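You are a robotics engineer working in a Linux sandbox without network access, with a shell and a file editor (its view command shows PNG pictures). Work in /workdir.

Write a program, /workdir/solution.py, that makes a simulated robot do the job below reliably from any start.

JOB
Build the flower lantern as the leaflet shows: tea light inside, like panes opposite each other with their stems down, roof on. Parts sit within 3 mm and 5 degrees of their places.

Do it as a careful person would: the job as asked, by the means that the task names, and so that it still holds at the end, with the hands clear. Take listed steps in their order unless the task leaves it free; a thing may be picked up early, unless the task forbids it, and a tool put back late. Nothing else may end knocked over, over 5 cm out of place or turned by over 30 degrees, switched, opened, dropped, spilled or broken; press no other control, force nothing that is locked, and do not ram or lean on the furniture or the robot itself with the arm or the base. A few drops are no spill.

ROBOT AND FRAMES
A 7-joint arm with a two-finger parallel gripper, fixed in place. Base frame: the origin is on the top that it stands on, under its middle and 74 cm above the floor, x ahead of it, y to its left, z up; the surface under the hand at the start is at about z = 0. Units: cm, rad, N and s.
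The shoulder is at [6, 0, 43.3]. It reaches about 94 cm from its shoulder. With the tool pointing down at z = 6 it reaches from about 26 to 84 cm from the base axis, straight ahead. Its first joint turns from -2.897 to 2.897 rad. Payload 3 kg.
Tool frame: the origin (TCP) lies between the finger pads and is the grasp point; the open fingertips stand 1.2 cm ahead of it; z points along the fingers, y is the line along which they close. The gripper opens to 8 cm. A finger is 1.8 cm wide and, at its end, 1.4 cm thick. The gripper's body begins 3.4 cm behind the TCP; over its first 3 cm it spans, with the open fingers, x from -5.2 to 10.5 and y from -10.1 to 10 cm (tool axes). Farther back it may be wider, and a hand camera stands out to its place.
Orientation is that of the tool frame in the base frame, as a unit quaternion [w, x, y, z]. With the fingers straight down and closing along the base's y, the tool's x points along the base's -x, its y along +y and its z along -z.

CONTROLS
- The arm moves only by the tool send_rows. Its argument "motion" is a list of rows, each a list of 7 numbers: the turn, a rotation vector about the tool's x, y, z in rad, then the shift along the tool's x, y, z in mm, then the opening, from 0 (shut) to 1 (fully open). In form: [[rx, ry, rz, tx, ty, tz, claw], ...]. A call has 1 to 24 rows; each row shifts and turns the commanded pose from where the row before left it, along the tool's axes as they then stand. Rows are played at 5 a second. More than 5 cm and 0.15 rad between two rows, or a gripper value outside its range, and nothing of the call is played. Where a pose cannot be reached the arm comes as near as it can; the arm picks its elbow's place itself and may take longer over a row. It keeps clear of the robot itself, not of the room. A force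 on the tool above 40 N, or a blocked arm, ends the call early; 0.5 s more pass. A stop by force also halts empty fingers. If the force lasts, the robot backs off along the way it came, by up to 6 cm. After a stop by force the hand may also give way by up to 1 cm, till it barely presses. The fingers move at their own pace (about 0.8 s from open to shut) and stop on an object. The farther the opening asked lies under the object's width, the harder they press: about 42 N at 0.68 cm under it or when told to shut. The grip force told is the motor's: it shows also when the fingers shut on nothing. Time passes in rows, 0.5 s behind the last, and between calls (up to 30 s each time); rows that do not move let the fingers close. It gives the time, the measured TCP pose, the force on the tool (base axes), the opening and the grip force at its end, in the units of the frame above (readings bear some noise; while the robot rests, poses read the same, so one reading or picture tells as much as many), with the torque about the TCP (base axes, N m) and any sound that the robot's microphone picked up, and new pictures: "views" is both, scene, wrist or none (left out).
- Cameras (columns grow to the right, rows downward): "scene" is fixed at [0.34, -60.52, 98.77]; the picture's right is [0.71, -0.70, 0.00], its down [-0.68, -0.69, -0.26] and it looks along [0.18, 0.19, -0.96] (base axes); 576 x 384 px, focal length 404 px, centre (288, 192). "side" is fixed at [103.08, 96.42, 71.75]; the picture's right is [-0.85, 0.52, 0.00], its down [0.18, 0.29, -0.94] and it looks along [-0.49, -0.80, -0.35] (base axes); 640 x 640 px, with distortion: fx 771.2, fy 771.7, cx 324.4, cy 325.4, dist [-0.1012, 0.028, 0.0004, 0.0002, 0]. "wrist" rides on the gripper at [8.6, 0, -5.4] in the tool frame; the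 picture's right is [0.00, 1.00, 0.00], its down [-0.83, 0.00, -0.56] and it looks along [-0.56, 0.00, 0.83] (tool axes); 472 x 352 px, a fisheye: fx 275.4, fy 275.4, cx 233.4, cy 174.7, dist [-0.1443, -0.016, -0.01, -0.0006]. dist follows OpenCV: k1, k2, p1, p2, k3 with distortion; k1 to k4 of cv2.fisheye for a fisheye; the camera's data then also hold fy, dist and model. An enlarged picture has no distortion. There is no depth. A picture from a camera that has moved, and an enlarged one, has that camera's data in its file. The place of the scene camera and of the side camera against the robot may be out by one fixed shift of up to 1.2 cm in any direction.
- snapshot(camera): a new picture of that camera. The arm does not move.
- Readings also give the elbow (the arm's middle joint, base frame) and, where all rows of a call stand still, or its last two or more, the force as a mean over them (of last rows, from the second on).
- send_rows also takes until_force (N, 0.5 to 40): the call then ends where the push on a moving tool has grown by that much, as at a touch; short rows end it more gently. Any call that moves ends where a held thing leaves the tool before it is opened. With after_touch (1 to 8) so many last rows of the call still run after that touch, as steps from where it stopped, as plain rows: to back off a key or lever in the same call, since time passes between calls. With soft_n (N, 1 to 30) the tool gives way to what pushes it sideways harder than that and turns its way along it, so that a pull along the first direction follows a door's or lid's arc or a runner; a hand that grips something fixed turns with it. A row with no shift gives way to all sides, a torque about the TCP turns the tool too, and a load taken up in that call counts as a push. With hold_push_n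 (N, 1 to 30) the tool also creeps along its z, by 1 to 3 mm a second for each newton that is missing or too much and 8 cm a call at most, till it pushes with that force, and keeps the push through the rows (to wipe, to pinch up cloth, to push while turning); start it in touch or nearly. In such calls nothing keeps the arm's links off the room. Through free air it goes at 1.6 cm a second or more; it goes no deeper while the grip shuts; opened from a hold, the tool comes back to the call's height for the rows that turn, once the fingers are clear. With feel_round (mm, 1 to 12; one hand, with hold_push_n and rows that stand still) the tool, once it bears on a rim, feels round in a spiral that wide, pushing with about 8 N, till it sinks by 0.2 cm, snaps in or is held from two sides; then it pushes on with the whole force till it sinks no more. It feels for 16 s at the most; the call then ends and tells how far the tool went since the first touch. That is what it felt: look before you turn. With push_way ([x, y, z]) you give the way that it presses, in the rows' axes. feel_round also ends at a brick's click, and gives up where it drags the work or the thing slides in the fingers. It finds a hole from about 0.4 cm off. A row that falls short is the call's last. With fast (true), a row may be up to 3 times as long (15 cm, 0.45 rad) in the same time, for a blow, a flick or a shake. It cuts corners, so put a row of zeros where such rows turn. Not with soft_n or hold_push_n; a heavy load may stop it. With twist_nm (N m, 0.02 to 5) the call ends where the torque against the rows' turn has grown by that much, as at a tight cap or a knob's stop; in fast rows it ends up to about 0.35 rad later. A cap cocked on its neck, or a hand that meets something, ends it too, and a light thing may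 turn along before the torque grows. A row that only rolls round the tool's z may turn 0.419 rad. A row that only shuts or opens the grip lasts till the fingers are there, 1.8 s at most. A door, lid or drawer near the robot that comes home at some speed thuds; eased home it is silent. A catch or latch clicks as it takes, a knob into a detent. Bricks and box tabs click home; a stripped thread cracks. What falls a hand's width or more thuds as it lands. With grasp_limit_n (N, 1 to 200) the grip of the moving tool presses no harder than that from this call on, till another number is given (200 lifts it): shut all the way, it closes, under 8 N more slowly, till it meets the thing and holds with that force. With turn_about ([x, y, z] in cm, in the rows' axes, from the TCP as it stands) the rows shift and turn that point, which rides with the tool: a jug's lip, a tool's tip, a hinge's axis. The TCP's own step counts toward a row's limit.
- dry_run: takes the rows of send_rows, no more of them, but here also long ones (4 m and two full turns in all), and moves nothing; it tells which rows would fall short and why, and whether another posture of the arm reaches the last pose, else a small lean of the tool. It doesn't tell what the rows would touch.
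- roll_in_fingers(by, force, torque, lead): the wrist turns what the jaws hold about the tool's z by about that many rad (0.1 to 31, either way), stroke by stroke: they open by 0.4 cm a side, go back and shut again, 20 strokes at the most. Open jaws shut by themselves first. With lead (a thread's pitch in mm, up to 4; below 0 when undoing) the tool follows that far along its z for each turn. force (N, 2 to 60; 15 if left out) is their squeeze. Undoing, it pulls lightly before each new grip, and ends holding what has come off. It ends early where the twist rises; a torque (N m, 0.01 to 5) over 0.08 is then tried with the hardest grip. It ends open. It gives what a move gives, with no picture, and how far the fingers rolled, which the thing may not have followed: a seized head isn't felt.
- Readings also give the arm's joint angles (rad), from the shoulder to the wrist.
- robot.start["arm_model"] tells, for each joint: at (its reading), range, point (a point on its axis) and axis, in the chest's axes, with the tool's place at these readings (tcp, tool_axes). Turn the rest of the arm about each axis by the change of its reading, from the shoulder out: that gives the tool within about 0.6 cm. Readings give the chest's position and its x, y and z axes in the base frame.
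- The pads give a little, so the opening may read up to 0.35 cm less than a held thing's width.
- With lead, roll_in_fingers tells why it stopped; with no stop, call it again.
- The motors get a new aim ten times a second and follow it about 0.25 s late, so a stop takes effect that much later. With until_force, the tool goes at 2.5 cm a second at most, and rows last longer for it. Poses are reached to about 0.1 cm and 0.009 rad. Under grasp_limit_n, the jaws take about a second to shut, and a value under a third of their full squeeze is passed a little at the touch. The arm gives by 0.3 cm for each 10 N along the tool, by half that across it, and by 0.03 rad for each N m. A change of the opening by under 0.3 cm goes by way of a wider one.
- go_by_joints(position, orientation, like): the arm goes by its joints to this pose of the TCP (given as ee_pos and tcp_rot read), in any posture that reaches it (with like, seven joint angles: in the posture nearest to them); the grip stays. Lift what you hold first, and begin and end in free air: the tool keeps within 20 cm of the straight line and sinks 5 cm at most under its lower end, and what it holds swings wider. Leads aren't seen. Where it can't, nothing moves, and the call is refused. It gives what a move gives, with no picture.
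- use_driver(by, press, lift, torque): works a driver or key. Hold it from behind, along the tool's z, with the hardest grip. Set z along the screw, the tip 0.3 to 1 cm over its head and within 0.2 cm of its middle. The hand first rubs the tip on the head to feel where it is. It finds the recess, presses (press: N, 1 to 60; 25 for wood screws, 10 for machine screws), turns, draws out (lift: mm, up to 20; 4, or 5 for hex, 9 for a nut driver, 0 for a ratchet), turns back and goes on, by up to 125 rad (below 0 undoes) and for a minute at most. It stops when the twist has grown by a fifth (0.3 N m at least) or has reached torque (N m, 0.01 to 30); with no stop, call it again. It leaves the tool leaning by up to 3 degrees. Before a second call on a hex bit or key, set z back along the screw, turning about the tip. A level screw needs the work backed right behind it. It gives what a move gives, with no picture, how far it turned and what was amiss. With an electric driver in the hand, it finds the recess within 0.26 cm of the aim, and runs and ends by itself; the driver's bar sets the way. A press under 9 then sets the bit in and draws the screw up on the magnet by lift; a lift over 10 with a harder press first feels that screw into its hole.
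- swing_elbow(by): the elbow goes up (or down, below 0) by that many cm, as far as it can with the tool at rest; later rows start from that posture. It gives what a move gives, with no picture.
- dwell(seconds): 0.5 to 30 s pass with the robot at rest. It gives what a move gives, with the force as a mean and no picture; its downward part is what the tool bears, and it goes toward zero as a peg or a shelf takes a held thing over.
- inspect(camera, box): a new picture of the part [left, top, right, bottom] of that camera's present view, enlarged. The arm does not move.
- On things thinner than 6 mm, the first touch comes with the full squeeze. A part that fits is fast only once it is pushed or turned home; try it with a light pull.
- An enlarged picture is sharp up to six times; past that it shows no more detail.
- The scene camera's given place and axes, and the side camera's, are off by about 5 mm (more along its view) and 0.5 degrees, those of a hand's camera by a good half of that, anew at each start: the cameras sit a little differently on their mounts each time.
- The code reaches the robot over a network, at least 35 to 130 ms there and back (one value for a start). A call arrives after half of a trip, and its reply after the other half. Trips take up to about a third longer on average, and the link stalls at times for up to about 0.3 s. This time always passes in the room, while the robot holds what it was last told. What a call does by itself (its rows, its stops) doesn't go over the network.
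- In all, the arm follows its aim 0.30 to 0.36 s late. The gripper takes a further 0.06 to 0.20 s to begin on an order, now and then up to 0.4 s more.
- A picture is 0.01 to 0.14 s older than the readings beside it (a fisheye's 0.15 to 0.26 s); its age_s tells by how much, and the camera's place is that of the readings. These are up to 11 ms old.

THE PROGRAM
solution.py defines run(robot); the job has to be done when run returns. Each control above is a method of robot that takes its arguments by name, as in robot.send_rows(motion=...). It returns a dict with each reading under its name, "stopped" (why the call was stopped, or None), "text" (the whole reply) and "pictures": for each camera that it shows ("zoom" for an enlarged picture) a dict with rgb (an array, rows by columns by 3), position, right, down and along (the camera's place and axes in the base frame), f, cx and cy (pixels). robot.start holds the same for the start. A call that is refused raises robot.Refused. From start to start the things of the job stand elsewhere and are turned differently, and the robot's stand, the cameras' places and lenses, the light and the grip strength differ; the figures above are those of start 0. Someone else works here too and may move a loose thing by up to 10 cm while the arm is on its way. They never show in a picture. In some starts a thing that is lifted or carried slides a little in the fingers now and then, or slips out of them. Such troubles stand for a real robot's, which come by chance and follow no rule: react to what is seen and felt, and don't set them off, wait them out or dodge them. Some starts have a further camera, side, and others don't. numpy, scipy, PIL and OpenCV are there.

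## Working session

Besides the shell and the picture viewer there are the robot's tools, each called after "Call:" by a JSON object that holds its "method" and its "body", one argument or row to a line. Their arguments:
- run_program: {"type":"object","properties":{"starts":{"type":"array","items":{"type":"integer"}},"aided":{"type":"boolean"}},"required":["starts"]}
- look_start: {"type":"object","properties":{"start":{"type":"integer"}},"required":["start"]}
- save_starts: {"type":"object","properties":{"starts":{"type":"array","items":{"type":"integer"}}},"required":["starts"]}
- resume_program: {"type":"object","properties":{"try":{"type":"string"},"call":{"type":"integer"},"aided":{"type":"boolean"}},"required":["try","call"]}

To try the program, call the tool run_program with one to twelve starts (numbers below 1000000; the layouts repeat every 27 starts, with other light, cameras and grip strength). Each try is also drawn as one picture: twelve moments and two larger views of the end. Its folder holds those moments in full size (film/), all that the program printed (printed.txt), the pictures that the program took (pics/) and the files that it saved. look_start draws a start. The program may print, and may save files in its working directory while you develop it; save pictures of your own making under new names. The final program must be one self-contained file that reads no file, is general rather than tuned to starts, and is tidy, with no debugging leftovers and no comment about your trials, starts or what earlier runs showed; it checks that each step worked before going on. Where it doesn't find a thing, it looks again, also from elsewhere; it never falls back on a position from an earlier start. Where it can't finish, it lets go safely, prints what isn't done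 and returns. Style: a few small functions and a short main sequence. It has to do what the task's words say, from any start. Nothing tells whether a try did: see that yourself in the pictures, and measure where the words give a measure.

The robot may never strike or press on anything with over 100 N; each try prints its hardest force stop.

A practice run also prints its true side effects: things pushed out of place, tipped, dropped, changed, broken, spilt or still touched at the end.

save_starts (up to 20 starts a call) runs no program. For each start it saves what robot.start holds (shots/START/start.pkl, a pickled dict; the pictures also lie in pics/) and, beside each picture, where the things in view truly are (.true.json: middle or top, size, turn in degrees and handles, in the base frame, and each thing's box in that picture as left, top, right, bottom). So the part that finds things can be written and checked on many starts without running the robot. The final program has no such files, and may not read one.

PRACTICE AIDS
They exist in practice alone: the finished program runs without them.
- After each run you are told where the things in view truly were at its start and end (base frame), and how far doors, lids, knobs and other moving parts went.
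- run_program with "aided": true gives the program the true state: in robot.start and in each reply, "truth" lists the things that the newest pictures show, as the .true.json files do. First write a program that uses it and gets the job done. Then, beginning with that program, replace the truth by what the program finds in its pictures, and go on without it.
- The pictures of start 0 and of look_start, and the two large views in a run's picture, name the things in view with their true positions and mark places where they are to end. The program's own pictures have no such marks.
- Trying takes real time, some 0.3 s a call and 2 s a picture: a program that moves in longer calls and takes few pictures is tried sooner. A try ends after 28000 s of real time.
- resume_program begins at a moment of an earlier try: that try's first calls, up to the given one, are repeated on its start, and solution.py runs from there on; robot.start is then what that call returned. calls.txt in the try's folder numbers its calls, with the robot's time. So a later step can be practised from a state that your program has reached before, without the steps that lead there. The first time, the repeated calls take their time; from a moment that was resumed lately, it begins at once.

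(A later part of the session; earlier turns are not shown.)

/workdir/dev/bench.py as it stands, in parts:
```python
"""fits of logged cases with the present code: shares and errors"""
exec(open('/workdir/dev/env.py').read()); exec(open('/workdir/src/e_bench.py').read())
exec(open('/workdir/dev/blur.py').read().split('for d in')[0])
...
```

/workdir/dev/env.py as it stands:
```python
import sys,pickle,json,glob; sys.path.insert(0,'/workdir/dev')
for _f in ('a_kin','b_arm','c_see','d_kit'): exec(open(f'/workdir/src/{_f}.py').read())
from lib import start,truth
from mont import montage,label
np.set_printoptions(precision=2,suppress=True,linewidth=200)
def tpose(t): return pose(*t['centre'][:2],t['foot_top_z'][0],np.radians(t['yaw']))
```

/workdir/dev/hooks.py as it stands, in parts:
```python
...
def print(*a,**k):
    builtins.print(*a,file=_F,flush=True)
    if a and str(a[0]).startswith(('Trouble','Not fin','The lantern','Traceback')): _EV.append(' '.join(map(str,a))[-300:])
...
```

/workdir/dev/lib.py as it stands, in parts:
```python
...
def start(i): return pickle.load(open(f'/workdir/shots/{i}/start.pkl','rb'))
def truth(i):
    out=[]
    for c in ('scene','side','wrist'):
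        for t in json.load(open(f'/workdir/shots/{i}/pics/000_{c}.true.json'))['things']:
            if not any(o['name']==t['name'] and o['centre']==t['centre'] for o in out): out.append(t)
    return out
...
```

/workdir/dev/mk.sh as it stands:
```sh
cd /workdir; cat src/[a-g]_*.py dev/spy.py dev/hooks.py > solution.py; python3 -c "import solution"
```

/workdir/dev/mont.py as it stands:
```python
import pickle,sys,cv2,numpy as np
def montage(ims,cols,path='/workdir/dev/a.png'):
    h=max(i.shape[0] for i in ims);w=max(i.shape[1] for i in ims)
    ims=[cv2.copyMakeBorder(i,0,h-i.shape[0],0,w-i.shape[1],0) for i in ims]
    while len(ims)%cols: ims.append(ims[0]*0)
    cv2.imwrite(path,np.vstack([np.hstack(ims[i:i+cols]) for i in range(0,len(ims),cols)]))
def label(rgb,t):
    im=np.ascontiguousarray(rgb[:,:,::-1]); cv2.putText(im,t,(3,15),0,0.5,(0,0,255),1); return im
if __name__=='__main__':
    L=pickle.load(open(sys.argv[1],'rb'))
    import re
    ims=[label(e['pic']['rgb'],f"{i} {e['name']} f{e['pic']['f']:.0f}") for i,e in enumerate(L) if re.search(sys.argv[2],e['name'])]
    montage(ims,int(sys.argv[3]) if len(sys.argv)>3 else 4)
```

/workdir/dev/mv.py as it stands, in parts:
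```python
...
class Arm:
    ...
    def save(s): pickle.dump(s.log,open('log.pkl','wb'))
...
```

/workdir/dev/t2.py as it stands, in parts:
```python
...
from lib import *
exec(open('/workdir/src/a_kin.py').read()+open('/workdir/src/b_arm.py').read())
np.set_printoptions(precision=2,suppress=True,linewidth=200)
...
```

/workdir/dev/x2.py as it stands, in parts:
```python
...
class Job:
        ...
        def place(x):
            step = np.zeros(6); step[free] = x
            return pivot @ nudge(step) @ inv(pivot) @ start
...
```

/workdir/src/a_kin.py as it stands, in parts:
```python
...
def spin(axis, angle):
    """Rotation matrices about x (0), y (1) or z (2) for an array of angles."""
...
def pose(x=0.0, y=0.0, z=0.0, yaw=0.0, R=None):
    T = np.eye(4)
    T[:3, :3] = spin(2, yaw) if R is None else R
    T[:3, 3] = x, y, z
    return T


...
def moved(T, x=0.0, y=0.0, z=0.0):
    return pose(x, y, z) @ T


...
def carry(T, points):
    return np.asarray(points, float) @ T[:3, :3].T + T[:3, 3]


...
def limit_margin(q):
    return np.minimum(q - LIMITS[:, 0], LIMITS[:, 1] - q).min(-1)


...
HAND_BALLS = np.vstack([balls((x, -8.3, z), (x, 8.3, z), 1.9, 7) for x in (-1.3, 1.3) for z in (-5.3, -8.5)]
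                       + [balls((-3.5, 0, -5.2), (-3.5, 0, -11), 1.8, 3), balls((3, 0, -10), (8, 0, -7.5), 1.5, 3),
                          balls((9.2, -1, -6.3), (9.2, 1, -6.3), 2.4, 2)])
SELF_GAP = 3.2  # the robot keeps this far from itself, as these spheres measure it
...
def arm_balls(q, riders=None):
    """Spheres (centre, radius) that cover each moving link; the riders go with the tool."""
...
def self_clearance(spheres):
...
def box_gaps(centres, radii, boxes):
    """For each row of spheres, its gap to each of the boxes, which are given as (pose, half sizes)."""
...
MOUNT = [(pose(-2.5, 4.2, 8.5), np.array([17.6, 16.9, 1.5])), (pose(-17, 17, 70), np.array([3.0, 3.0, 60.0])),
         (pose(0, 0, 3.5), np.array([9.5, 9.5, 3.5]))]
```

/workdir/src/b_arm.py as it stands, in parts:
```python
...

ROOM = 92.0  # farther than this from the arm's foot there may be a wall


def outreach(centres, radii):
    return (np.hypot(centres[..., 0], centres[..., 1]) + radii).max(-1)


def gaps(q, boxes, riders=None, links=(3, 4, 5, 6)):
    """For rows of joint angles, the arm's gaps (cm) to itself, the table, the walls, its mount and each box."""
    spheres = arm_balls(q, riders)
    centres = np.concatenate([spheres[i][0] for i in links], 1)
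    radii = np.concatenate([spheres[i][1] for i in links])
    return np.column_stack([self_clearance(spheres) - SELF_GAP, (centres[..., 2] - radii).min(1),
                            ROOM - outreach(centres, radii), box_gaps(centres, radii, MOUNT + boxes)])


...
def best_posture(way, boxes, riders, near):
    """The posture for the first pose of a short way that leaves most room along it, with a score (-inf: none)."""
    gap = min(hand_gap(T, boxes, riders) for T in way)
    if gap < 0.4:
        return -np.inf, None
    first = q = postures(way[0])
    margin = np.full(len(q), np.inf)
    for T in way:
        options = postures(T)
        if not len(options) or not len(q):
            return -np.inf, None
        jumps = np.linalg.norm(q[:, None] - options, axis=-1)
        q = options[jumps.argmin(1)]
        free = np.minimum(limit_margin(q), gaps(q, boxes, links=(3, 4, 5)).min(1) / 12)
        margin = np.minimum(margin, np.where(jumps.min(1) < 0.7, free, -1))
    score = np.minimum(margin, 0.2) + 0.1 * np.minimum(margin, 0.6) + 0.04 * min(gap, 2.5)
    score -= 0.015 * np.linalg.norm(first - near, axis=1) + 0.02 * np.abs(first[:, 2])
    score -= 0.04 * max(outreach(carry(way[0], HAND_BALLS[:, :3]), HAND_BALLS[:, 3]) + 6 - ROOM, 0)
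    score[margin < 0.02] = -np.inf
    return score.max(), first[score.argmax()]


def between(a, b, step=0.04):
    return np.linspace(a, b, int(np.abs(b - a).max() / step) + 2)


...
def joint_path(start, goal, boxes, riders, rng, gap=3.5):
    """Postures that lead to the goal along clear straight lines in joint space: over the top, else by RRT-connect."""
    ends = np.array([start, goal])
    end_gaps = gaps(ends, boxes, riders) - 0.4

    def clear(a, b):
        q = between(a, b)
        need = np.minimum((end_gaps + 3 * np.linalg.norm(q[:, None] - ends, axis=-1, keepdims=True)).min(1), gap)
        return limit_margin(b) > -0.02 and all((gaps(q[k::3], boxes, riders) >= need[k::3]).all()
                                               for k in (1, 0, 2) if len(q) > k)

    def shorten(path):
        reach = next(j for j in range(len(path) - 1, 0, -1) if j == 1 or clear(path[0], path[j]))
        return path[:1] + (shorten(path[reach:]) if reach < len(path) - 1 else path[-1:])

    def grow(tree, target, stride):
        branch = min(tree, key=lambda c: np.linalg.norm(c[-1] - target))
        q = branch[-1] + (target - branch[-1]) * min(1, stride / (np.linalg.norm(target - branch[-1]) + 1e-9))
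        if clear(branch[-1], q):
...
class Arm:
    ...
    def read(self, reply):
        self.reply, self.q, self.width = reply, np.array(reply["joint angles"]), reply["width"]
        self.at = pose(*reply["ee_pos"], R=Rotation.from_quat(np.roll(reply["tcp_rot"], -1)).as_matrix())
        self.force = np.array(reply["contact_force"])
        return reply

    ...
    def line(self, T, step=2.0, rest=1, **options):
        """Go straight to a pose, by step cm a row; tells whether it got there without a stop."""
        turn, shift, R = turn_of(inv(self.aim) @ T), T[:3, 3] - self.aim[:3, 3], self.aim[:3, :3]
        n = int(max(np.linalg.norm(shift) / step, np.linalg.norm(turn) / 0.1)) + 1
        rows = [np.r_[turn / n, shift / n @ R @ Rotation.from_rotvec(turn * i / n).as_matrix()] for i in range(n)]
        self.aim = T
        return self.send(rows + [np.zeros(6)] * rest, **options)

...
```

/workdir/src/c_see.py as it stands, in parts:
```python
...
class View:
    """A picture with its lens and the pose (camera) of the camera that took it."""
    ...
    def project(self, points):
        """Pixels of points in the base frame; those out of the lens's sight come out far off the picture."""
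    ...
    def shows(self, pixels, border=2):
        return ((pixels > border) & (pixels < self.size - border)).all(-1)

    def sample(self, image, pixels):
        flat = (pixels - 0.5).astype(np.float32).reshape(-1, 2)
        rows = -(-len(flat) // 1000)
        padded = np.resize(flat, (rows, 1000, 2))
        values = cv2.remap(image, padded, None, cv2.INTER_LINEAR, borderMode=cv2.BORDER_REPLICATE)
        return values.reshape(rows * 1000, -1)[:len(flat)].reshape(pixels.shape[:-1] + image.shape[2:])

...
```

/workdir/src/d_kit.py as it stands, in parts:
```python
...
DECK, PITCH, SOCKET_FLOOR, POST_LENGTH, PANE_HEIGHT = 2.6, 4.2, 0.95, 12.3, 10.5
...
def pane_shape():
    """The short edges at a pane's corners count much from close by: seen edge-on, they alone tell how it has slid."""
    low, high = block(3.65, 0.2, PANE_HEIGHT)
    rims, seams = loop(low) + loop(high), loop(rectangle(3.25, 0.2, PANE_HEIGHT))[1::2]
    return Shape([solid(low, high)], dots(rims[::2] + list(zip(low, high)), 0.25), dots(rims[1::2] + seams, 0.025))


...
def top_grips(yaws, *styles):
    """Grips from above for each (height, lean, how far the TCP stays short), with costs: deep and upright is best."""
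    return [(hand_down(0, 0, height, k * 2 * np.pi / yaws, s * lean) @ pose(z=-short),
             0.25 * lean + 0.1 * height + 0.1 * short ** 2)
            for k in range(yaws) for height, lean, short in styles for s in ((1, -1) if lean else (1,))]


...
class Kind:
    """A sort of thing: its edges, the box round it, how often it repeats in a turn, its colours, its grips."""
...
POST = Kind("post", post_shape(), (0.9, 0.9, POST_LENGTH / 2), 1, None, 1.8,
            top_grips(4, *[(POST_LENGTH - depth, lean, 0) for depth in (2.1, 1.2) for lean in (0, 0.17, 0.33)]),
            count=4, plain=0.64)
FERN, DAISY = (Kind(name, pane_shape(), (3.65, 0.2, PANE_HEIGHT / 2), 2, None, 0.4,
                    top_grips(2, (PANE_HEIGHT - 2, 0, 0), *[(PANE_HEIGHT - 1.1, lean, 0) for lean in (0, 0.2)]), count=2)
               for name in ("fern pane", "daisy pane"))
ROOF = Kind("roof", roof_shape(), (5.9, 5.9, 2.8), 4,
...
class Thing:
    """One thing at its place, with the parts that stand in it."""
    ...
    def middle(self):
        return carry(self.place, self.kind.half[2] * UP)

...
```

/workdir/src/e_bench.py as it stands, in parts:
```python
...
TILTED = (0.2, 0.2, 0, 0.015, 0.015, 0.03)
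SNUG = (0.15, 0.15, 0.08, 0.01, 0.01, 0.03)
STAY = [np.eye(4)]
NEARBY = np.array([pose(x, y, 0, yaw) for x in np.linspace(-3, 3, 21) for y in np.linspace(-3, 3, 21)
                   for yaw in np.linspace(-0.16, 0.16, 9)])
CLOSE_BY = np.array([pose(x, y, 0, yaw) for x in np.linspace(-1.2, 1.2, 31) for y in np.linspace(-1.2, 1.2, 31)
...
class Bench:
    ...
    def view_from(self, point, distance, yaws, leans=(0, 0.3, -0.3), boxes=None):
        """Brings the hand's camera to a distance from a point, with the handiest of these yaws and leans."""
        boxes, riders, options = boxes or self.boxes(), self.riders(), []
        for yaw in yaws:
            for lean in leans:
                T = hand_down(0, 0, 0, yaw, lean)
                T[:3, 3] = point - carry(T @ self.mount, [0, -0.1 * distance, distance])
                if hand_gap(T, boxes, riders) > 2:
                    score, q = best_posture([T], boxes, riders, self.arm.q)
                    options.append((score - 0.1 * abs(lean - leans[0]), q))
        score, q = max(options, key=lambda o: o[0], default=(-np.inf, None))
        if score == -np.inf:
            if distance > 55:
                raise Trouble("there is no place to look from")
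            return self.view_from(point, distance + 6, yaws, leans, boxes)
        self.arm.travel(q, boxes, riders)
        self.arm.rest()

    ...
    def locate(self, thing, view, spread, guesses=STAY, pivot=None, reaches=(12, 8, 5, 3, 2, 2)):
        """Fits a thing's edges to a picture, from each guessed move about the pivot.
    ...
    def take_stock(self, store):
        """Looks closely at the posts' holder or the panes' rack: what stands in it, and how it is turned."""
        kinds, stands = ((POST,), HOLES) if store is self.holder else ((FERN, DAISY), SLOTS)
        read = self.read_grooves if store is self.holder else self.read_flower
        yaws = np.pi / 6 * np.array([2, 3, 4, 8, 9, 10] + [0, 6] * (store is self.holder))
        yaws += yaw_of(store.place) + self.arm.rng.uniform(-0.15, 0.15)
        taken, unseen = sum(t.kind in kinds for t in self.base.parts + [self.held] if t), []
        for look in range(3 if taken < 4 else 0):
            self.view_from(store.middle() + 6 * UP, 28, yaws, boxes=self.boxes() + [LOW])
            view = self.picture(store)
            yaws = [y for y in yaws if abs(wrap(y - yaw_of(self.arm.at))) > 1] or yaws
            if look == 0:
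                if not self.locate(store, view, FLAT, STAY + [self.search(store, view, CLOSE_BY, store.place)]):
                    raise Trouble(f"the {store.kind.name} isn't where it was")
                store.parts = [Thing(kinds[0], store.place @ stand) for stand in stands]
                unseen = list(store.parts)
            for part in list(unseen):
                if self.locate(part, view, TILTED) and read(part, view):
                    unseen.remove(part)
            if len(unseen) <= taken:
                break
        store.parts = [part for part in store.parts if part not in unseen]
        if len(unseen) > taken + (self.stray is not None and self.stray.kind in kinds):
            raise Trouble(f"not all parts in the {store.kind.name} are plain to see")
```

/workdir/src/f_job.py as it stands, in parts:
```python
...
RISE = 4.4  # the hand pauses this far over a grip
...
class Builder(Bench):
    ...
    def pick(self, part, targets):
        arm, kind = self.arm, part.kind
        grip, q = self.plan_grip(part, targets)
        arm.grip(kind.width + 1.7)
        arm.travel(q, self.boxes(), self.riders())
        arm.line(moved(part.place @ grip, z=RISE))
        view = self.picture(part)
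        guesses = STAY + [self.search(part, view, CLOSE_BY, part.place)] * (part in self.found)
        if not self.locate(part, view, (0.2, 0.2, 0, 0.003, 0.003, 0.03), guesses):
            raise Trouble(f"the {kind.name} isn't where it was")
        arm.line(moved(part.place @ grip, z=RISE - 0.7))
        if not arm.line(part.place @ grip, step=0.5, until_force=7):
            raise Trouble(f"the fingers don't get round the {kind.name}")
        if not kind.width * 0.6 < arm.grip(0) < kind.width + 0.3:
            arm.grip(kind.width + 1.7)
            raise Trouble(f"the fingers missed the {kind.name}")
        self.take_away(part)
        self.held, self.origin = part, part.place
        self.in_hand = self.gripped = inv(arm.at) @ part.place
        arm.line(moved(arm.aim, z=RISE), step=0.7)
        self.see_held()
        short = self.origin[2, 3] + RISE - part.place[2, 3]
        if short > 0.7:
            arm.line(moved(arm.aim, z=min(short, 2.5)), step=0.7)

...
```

View /workdir/pics/a1.png

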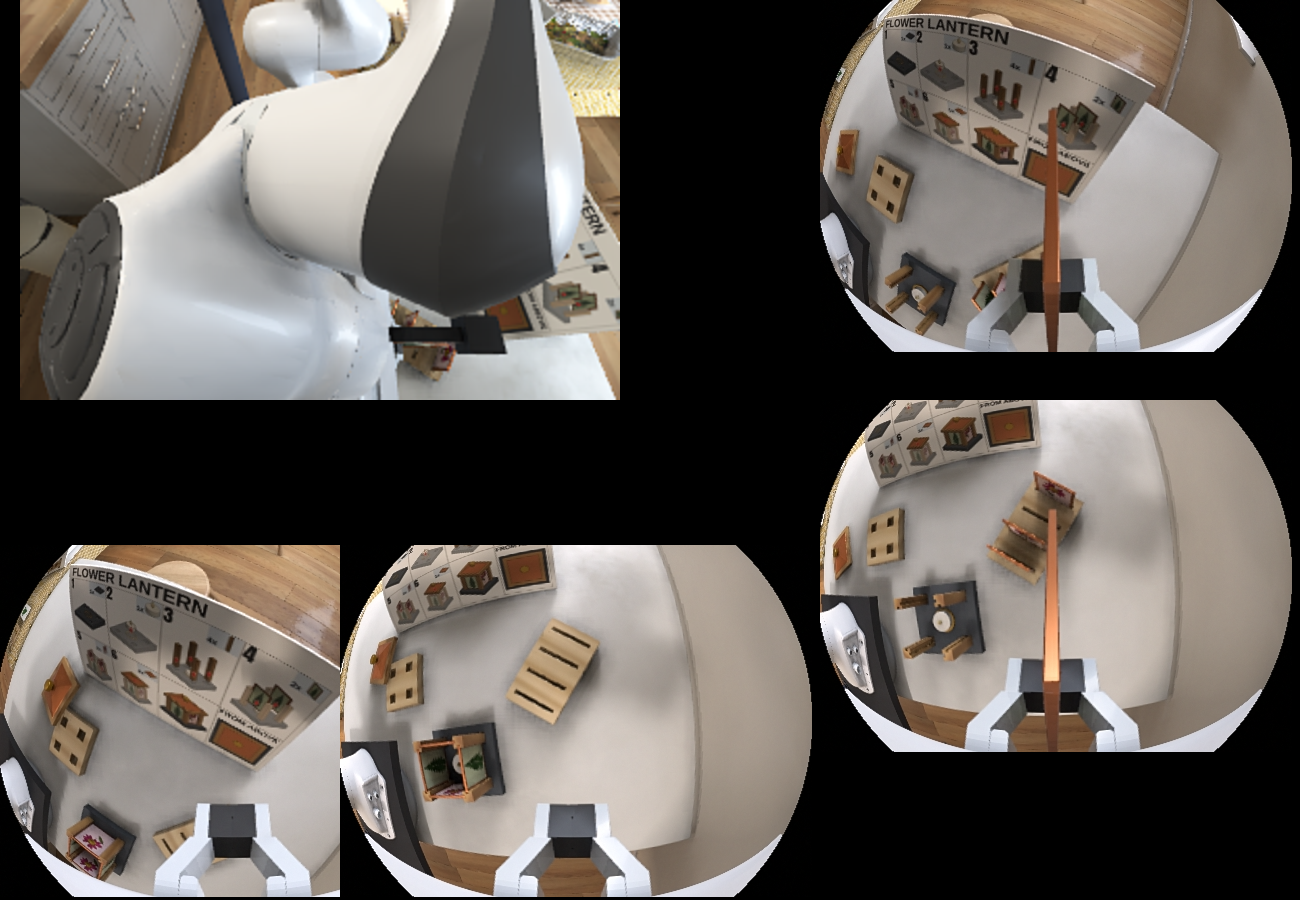

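```bash
cd /workdir && cat > dev/mosaic.py <<'E'
exec(open('/workdir/dev/env.py').read())
import os,re
from PIL import Image,ImageDraw
runs={}
for d in sorted(glob.glob('runs/0*_start*')):
    if os.path.exists(d+'/log.pkl') and int(d[5:8])>=11: runs.setdefault(int(d.split('start')[1])%27,[]).append(d)
G=np.stack(np.meshgrid(np.arange(140,-60,-1.0),np.arange(130,-130,-1.0),[0.0],indexing='ij'),-1)[:,:,0]
out={}
for i in range(27):
    ims=[]
    for d in runs.get(i,[])[-1:]:
        for e in pickle.load(open(d+'/log.pkl','rb')):
            if e['name']=='wrist' and e['ee'][2]>28:
                v=View(e['pic']); px=v.project(G); im=v.sample(v.rgb,px); im[~v.shows(px,3)|(px[...,1]>235)]=np.nan; ims.append(im)
    if not ims:
        v=View(start(i)['pictures']['wrist']); px=v.project(G); im=v.sample(v.rgb,px); im[~v.shows(px,3)|(px[...,1]>235)]=np.nan; ims.append(im)
    M=np.nanmedian(ims,0)
    for c in ('scene','side'):
        if c in start(i)['pictures']:
            v=View(start(i)['pictures'][c]); px=v.project(G); im=v.sample(v.rgb,px); ok=v.shows(px,3)&np.isnan(M[...,0]); M[ok]=im[ok]
    im=Image.fromarray(np.nan_to_num(M).astype(np.uint8)); dr=ImageDraw.Draw(im)
    for r in (60,80,100): dr.ellipse([130-r,140-r,130+r,140+r],outline=(255,0,0))
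    for t in truth(i): x,y=t['centre'][:2]; dr.ellipse([130-y-1,140-x-1,130-y+1,140-x+1],fill=(0,0,255))
    dr.text((3,3),str(i),fill=(0,255,0)); out[i]=im
W=Image.new('RGB',(260*6,200*5))
for i in out: W.paste(out[i],(i%6*260,i//6*200))
W.save('pics/a1.png')
E
python3 dev/mosaic.py 2>&1 | grep -v Warn | tail -3
```

```text
  M=np.nanmedian(ims,0)
```

View /workdir/pics/a1.png

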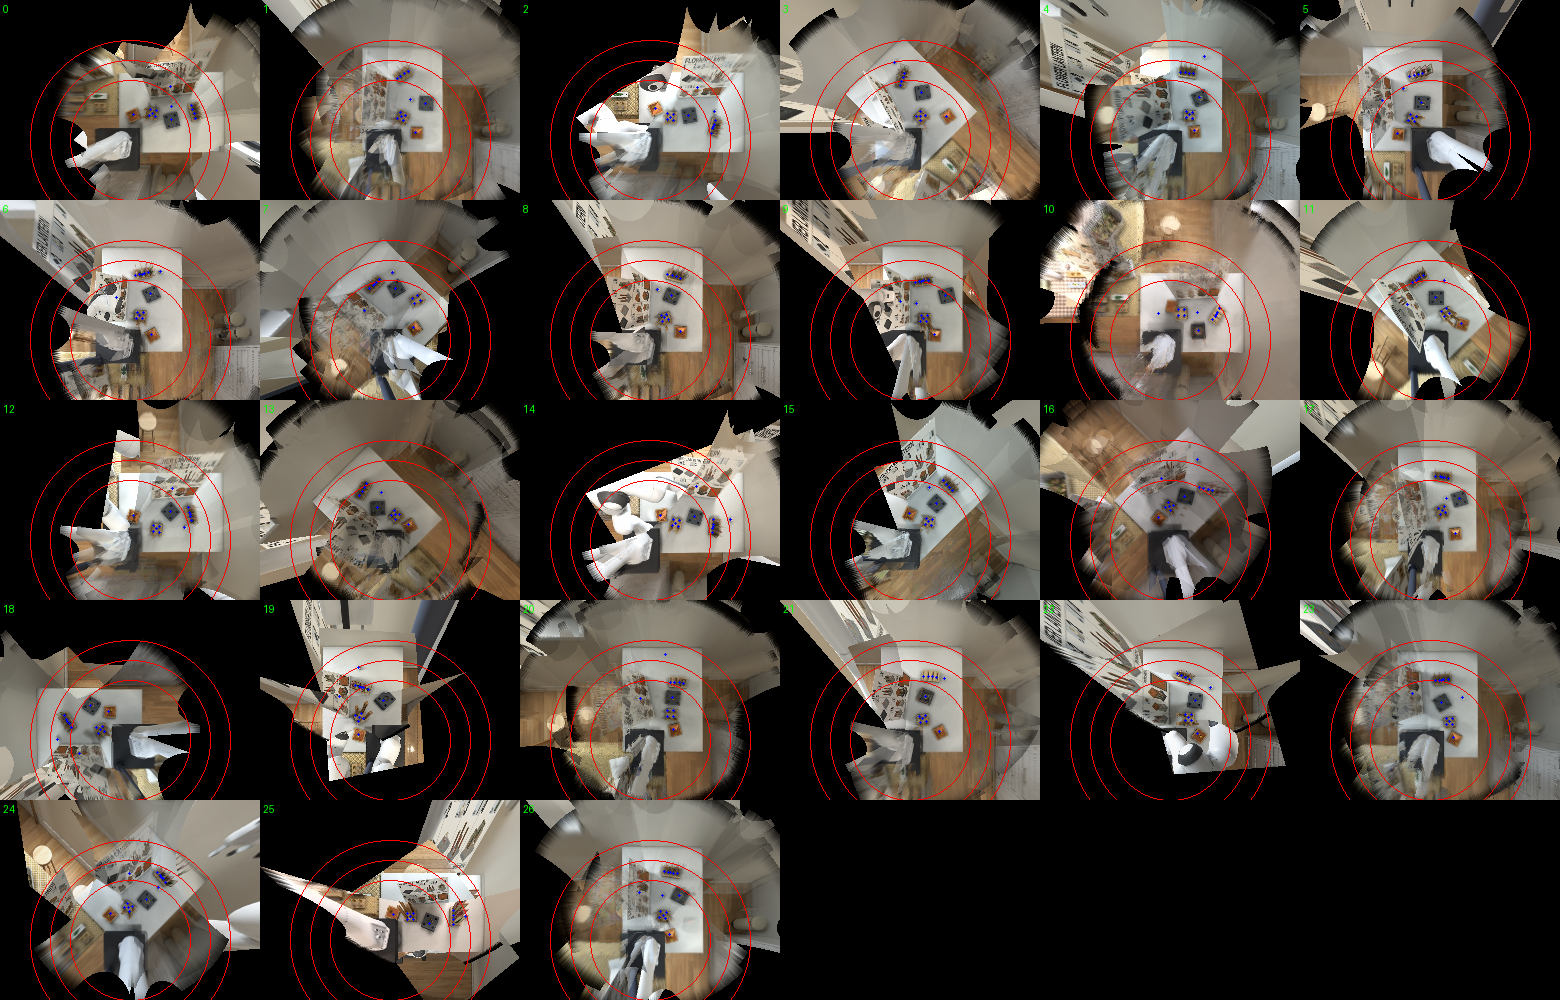

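```bash
cd /workdir && cat > dev/wall.py <<'E'
exec(open('/workdir/dev/env.py').read())
import re,sys
def ext(q):
    s=arm_balls(np.array([q])); c=np.concatenate([s[i][0] for i in (3,4,5,6)],1)[0]; r=np.concatenate([s[i][1] for i in (3,4,5,6)])
    return np.array([(c[:,0]+r).max(),(c[:,1]-r).min(),(np.hypot(c[:,0],c[:,1])+r).max()])
print('layout10 hit',ext([-1.32,0.41,-0.35,1.89,0.32,0.65,0.7]),'layout20 hit',ext([-0.05,1.29,-0.09,0.98,-0.04,0.61,-2.73]))
for d in sorted(glob.glob('runs/01[1-9]_start*')+glob.glob('runs/02*_start*')):
    if int(d.split('start')[1])%27 in (10,20,4):
        try: Q=[np.array(m.split(),float) for m in re.findall(r' go_b .*? q \[(.*?)\]',open(d+'/log.txt').read())]
        except FileNotFoundError: continue
        E=np.array([ext(q) for q in Q]); print(d,int(d.split('start')[1])%27,'xmax',np.sort(E[:,0])[-4:],'ymin',np.sort(E[:,1])[:5],'r',np.sort(E[:,2])[-4:])
E
python3 dev/wall.py
```

```text
layout10 hit [ 20.08 -75.23  75.38] layout20 hit [ 95.99 -18.56  96.69]
runs/013_start4 4 xmax [62.91 63.31 66.04 78.89] ymin [-56.63 -45.92 -42.49 -41.41 -40.76] r [64.79 66.66 66.74 81.31]
runs/014_start10 10 xmax [49.79 50.84 53.58 54.82] ymin [-63.78 -61.65 -59.2  -58.79 -58.78] r [68.89 69.51 69.67 72.56]
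runs/014_start4 4 xmax [87.14 88.   88.74 89.06] ymin [-52.71 -52.24 -52.09 -49.01 -46.62] r [94.14 94.15 94.35 96.14]
runs/015_start20 20 xmax [90.73 93.82 95.88 95.99] ymin [-48.54 -44.25 -43.67 -43.52 -43.43] r [91.46 95.26 96.5  96.69]
runs/017_start10000 10 xmax [58.72 64.4  66.45 69.65] ymin [-66.83 -60.94 -60.65 -58.08 -58.01] r [68.71 68.72 70.53 72.7 ]
runs/017_start3001 4 xmax [86.59 87.41 88.21 89.21] ymin [-61.82 -52.71 -52.62 -52.14 -51.16] r [90.42 90.47 94.29 95.96]
runs/018_start3001 4 xmax [75.53 76.11 78.62 86.93] ymin [-69.38 -58.23 -57.59 -57.38 -57.34] r [81.24 83.37 89.12 94.22]
runs/019_start30001 4 xmax [79.21 79.47 79.67 87.87] ymin [-61.89 -59.31 -58.14 -57.47 -50.  ] r [90.79 91.38 91.78 95.01]
runs/019_start33004 10 xmax [64.99 66.6  67.62 68.04] ymin [-75.23 -62.79 -62.19 -61.44 -61.36] r [71.42 72.04 72.75 75.38]
```

```bash
cd /workdir && cat > dev/sub.py <<'E'
def sub(f,a,b):
    f='/workdir/'+f; s=open(f).read(); assert s.count(a)==1,(f,a,s.count(a)); open(f,'w').write(s.replace(a,b))
E
python3 - <<'E'
exec(open('dev/sub.py').read())
sub('src/b_arm.py','''ROOM = 92.0  # farther than this from the arm's foot there may be a wall
''','''ROOM, FAR = 66.0, 86.0  # beyond ROOM from its foot the arm may meet a wall, and beyond FAR that is likely
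''')
sub('src/b_arm.py','''def gaps(q, boxes, riders=None, links=(3, 4, 5, 6)):
    """For rows of joint angles, the arm's gaps (cm) to itself, the table, the walls, its mount and each box."""
''','''def hand_outreach(T):
    return outreach(carry(T, HAND_BALLS[:, :3]), HAND_BALLS[:, 3])


def gaps(q, boxes, riders=None, links=(3, 4, 5, 6)):
    """For rows of joint angles: the arm's outreach, and its gaps (cm) to itself, the table, its mount and each box."""
''')
sub('src/b_arm.py','''    return np.column_stack([self_clearance(spheres) - SELF_GAP, (centres[..., 2] - radii).min(1),
                            ROOM - outreach(centres, radii), box_gaps(centres, radii, MOUNT + boxes)])
''','''    found = self_clearance(spheres) - SELF_GAP, (centres[..., 2] - radii).min(1), box_gaps(centres, radii, MOUNT + boxes)
    return outreach(centres, radii), np.column_stack(found)
''')
sub('src/b_arm.py','''links=(3, 4, 5)).min(1) / 12)''','''links=(3, 4, 5))[1].min(1) / 12)''')
sub('src/b_arm.py','''max(outreach(carry(way[0], HAND_BALLS[:, :3]), HAND_BALLS[:, 3]) + 6 - ROOM, 0)''','''max(hand_outreach(way[0]) - FAR, 0)''')
sub('src/b_arm.py','''    end_gaps = gaps(ends, boxes, riders) - 0.4

    def clear(a, b):
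        q = between(a, b)
        need = np.minimum((end_gaps + 3 * np.linalg.norm(q[:, None] - ends, axis=-1, keepdims=True)).min(1), gap)
        return limit_margin(b) > -0.02 and all((gaps(q[k::3], boxes, riders) >= need[k::3]).all()
                                               for k in (1, 0, 2) if len(q) > k)
''','''    end_reach, end_gaps = gaps(ends, boxes, riders)

    def free(q):
        reach, found = gaps(q, boxes, riders)
        need = (end_gaps - 0.4 + 3 * np.linalg.norm(q[:, None] - ends, axis=-1, keepdims=True)).min(1)
        return reach.max() < max(ROOM, *end_reach) + 2 and (found >= np.minimum(need, gap)).all()

    def clear(a, b):
        q = between(a, b)
        return limit_margin(b) > -0.02 and all(free(q[k::3]) for k in (1, 0, 2) if len(q) > k)
''')
sub('src/e_bench.py','''                    options.append((score - 0.1 * abs(lean - leans[0]), q))
''','''                    beyond = max(hand_outreach(T) - max(ROOM, np.hypot(*point[:2]) + 10), 0)
                    options.append((score - 0.1 * abs(lean - leans[0]) - 0.03 * beyond, q))
''')
sub('src/e_bench.py','''                if self.locate(part, view, TILTED) and read(part, view):''','''                if self.locate(part, view, TILTED, STAY if part.kind is POST else LEANS) and read(part, view):''')
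sub('src/e_bench.py','''STAY = [np.eye(4)]
''','''STAY = [np.eye(4)]
LEANS = [pose(y=1.3 * lean, R=spin(0, lean)) for lean in (0, -0.05, 0.05, -0.1, 0.1)]  # of a pane in its slot
''')
sub('src/f_job.py','''        arm.line(moved(arm.aim, z=RISE), step=0.7)
''','''        arm.line(moved(arm.aim, *RISE * part.place[:3, 2]), step=0.7)
''')
sub('src/d_kit.py','''FERN, DAISY = (Kind(name, pane_shape(), (3.65, 0.2, PANE_HEIGHT / 2), 2, None, 0.4,
                    top_grips(2, (PANE_HEIGHT - 2, 0, 0), *[(PANE_HEIGHT - 1.1, lean, 0) for lean in (0, 0.2)]), count=2)
               for name in ("fern pane", "daisy pane"))''','''FERN, DAISY = (Kind(name, pane_shape(), (3.65, 0.2, PANE_HEIGHT / 2), 2, None, 0.4,
                    top_grips(2, (PANE_HEIGHT - 2, 0, 0), *[(PANE_HEIGHT - 1.1, lean, 0) for lean in (0, 0.2)]),
                    count=2) for name in ("fern pane", "daisy pane"))''')
E
awk 'length>120 {print FILENAME": "FNR": "length}' src/*.py
cat > dev/leantest.py <<'E'
exec(open('/workdir/dev/env.py').read())
for f in ('e_bench',): exec(open(f'/workdir/src/{f}.py').read())
L=pickle.load(open('runs/019_start34016/log.pkl','rb'))
class B(Bench):
    def __init__(s): pass
    def hiders(s,t): return [(t.kind.shape,t.place) for t in s.others]
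b=B()
for i in (98,99,106,107,114,115,116,123,124,125):
    fits=L[i]['fits']; v=View(L[i]['pic'],fits[0][3])
    first=[f for f in fits if 'pane' in f[0] and 'rack' not in f[0]]
    tr=[t for t in L[i]['truth'] if t['name'].endswith('pane')]
    for f in first:
        p=Thing(FERN,f[1]); b.others=[Thing(FERN,tpose(t)) for t in tr if np.linalg.norm(np.array(t['centre'])-p.middle())>2]
        s=b.locate(p,v,TILTED,LEANS); t=min(tr,key=lambda t:np.linalg.norm(t['centre']-p.middle()))
        print(i,'%.2f'%s,p.middle()-t['centre'],'tilt %.1f'%np.degrees(np.arccos(p.place[2,2])),t['tilt'],end=' | ')
    print()
E
python3 dev/leantest.py
```

```text
src/b_arm.py: 25: 121
98 0.71 [0.01 0.07 0.02] tilt 5.7 6 | 98 0.72 [ 0.03  0.01 -0.05] tilt 0.1 0 | 98 0.68 [-0.04  0.08 -0.05] tilt 0.1 0 | 98 0.71 [-0.03  0.02 -0.05] tilt 0.1 0 | 
99 0.86 [0.02 0.02 0.02] tilt 5.5 6 | 
106 0.69 [-0.01  0.04  0.02] tilt 5.9 6 | 106 0.69 [-0.02 -0.01 -0.05] tilt 0.1 0 | 106 0.69 [-0.1   0.04 -0.05] tilt 0.1 0 | 106 0.72 [-0.08 -0.02 -0.05] tilt 0.2 0 | 
107 0.80 [-0.01  0.08  0.01] tilt 5.6 6 | 
114 0.66 [0.01 0.12 0.02] tilt 5.8 6 | 114 0.57 [ 0.01  0.07 -0.05] tilt 0.1 0 | 114 0.75 [-0.07  0.12 -0.05] tilt 0.1 0 | 114 0.88 [-0.03  0.07 -0.05] tilt 0.1 0 | 
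115 0.79 [0.02 0.05 0.02] tilt 5.7 6 | 
116 0.70 [-0.01  0.11  0.02] tilt 5.9 6 | 
123 0.66 [0.02 0.05 0.02] tilt 5.9 6 | 123 0.60 [ 0.04  0.02 -0.05] tilt 0.2 0 | 123 0.74 [-0.05  0.05 -0.05] tilt 0.1 0 | 123 0.87 [-0.01 -0.01 -0.05] tilt 0.1 0 | 
124 0.83 [-0.01  0.06  0.02] tilt 5.7 6 | 
125 0.67 [-0.03  0.08  0.01] tilt 6.0 6 | 
```

```bash
cd /workdir && python3 - <<'E'
exec(open('dev/sub.py').read())
sub('src/b_arm.py','''    found = self_clearance(spheres) - SELF_GAP, (centres[..., 2] - radii).min(1), box_gaps(centres, radii, MOUNT + boxes)
    return outreach(centres, radii), np.column_stack(found)
''','''    own, table = self_clearance(spheres) - SELF_GAP, (centres[..., 2] - radii).min(1)
    return outreach(centres, radii), np.column_stack([own, table, box_gaps(centres, radii, MOUNT + boxes)])
''')
print([40500+27*k*37+l for k,l in enumerate((10,4,20,13,14,16,18,19,25,3,5,7))],40500%27)
E
sh dev/mk.sh
```

```text
[40510, 41503, 42518, 43510, 44510, 45511, 46512, 47512, 48517, 49494, 50495, 51496] 0
```

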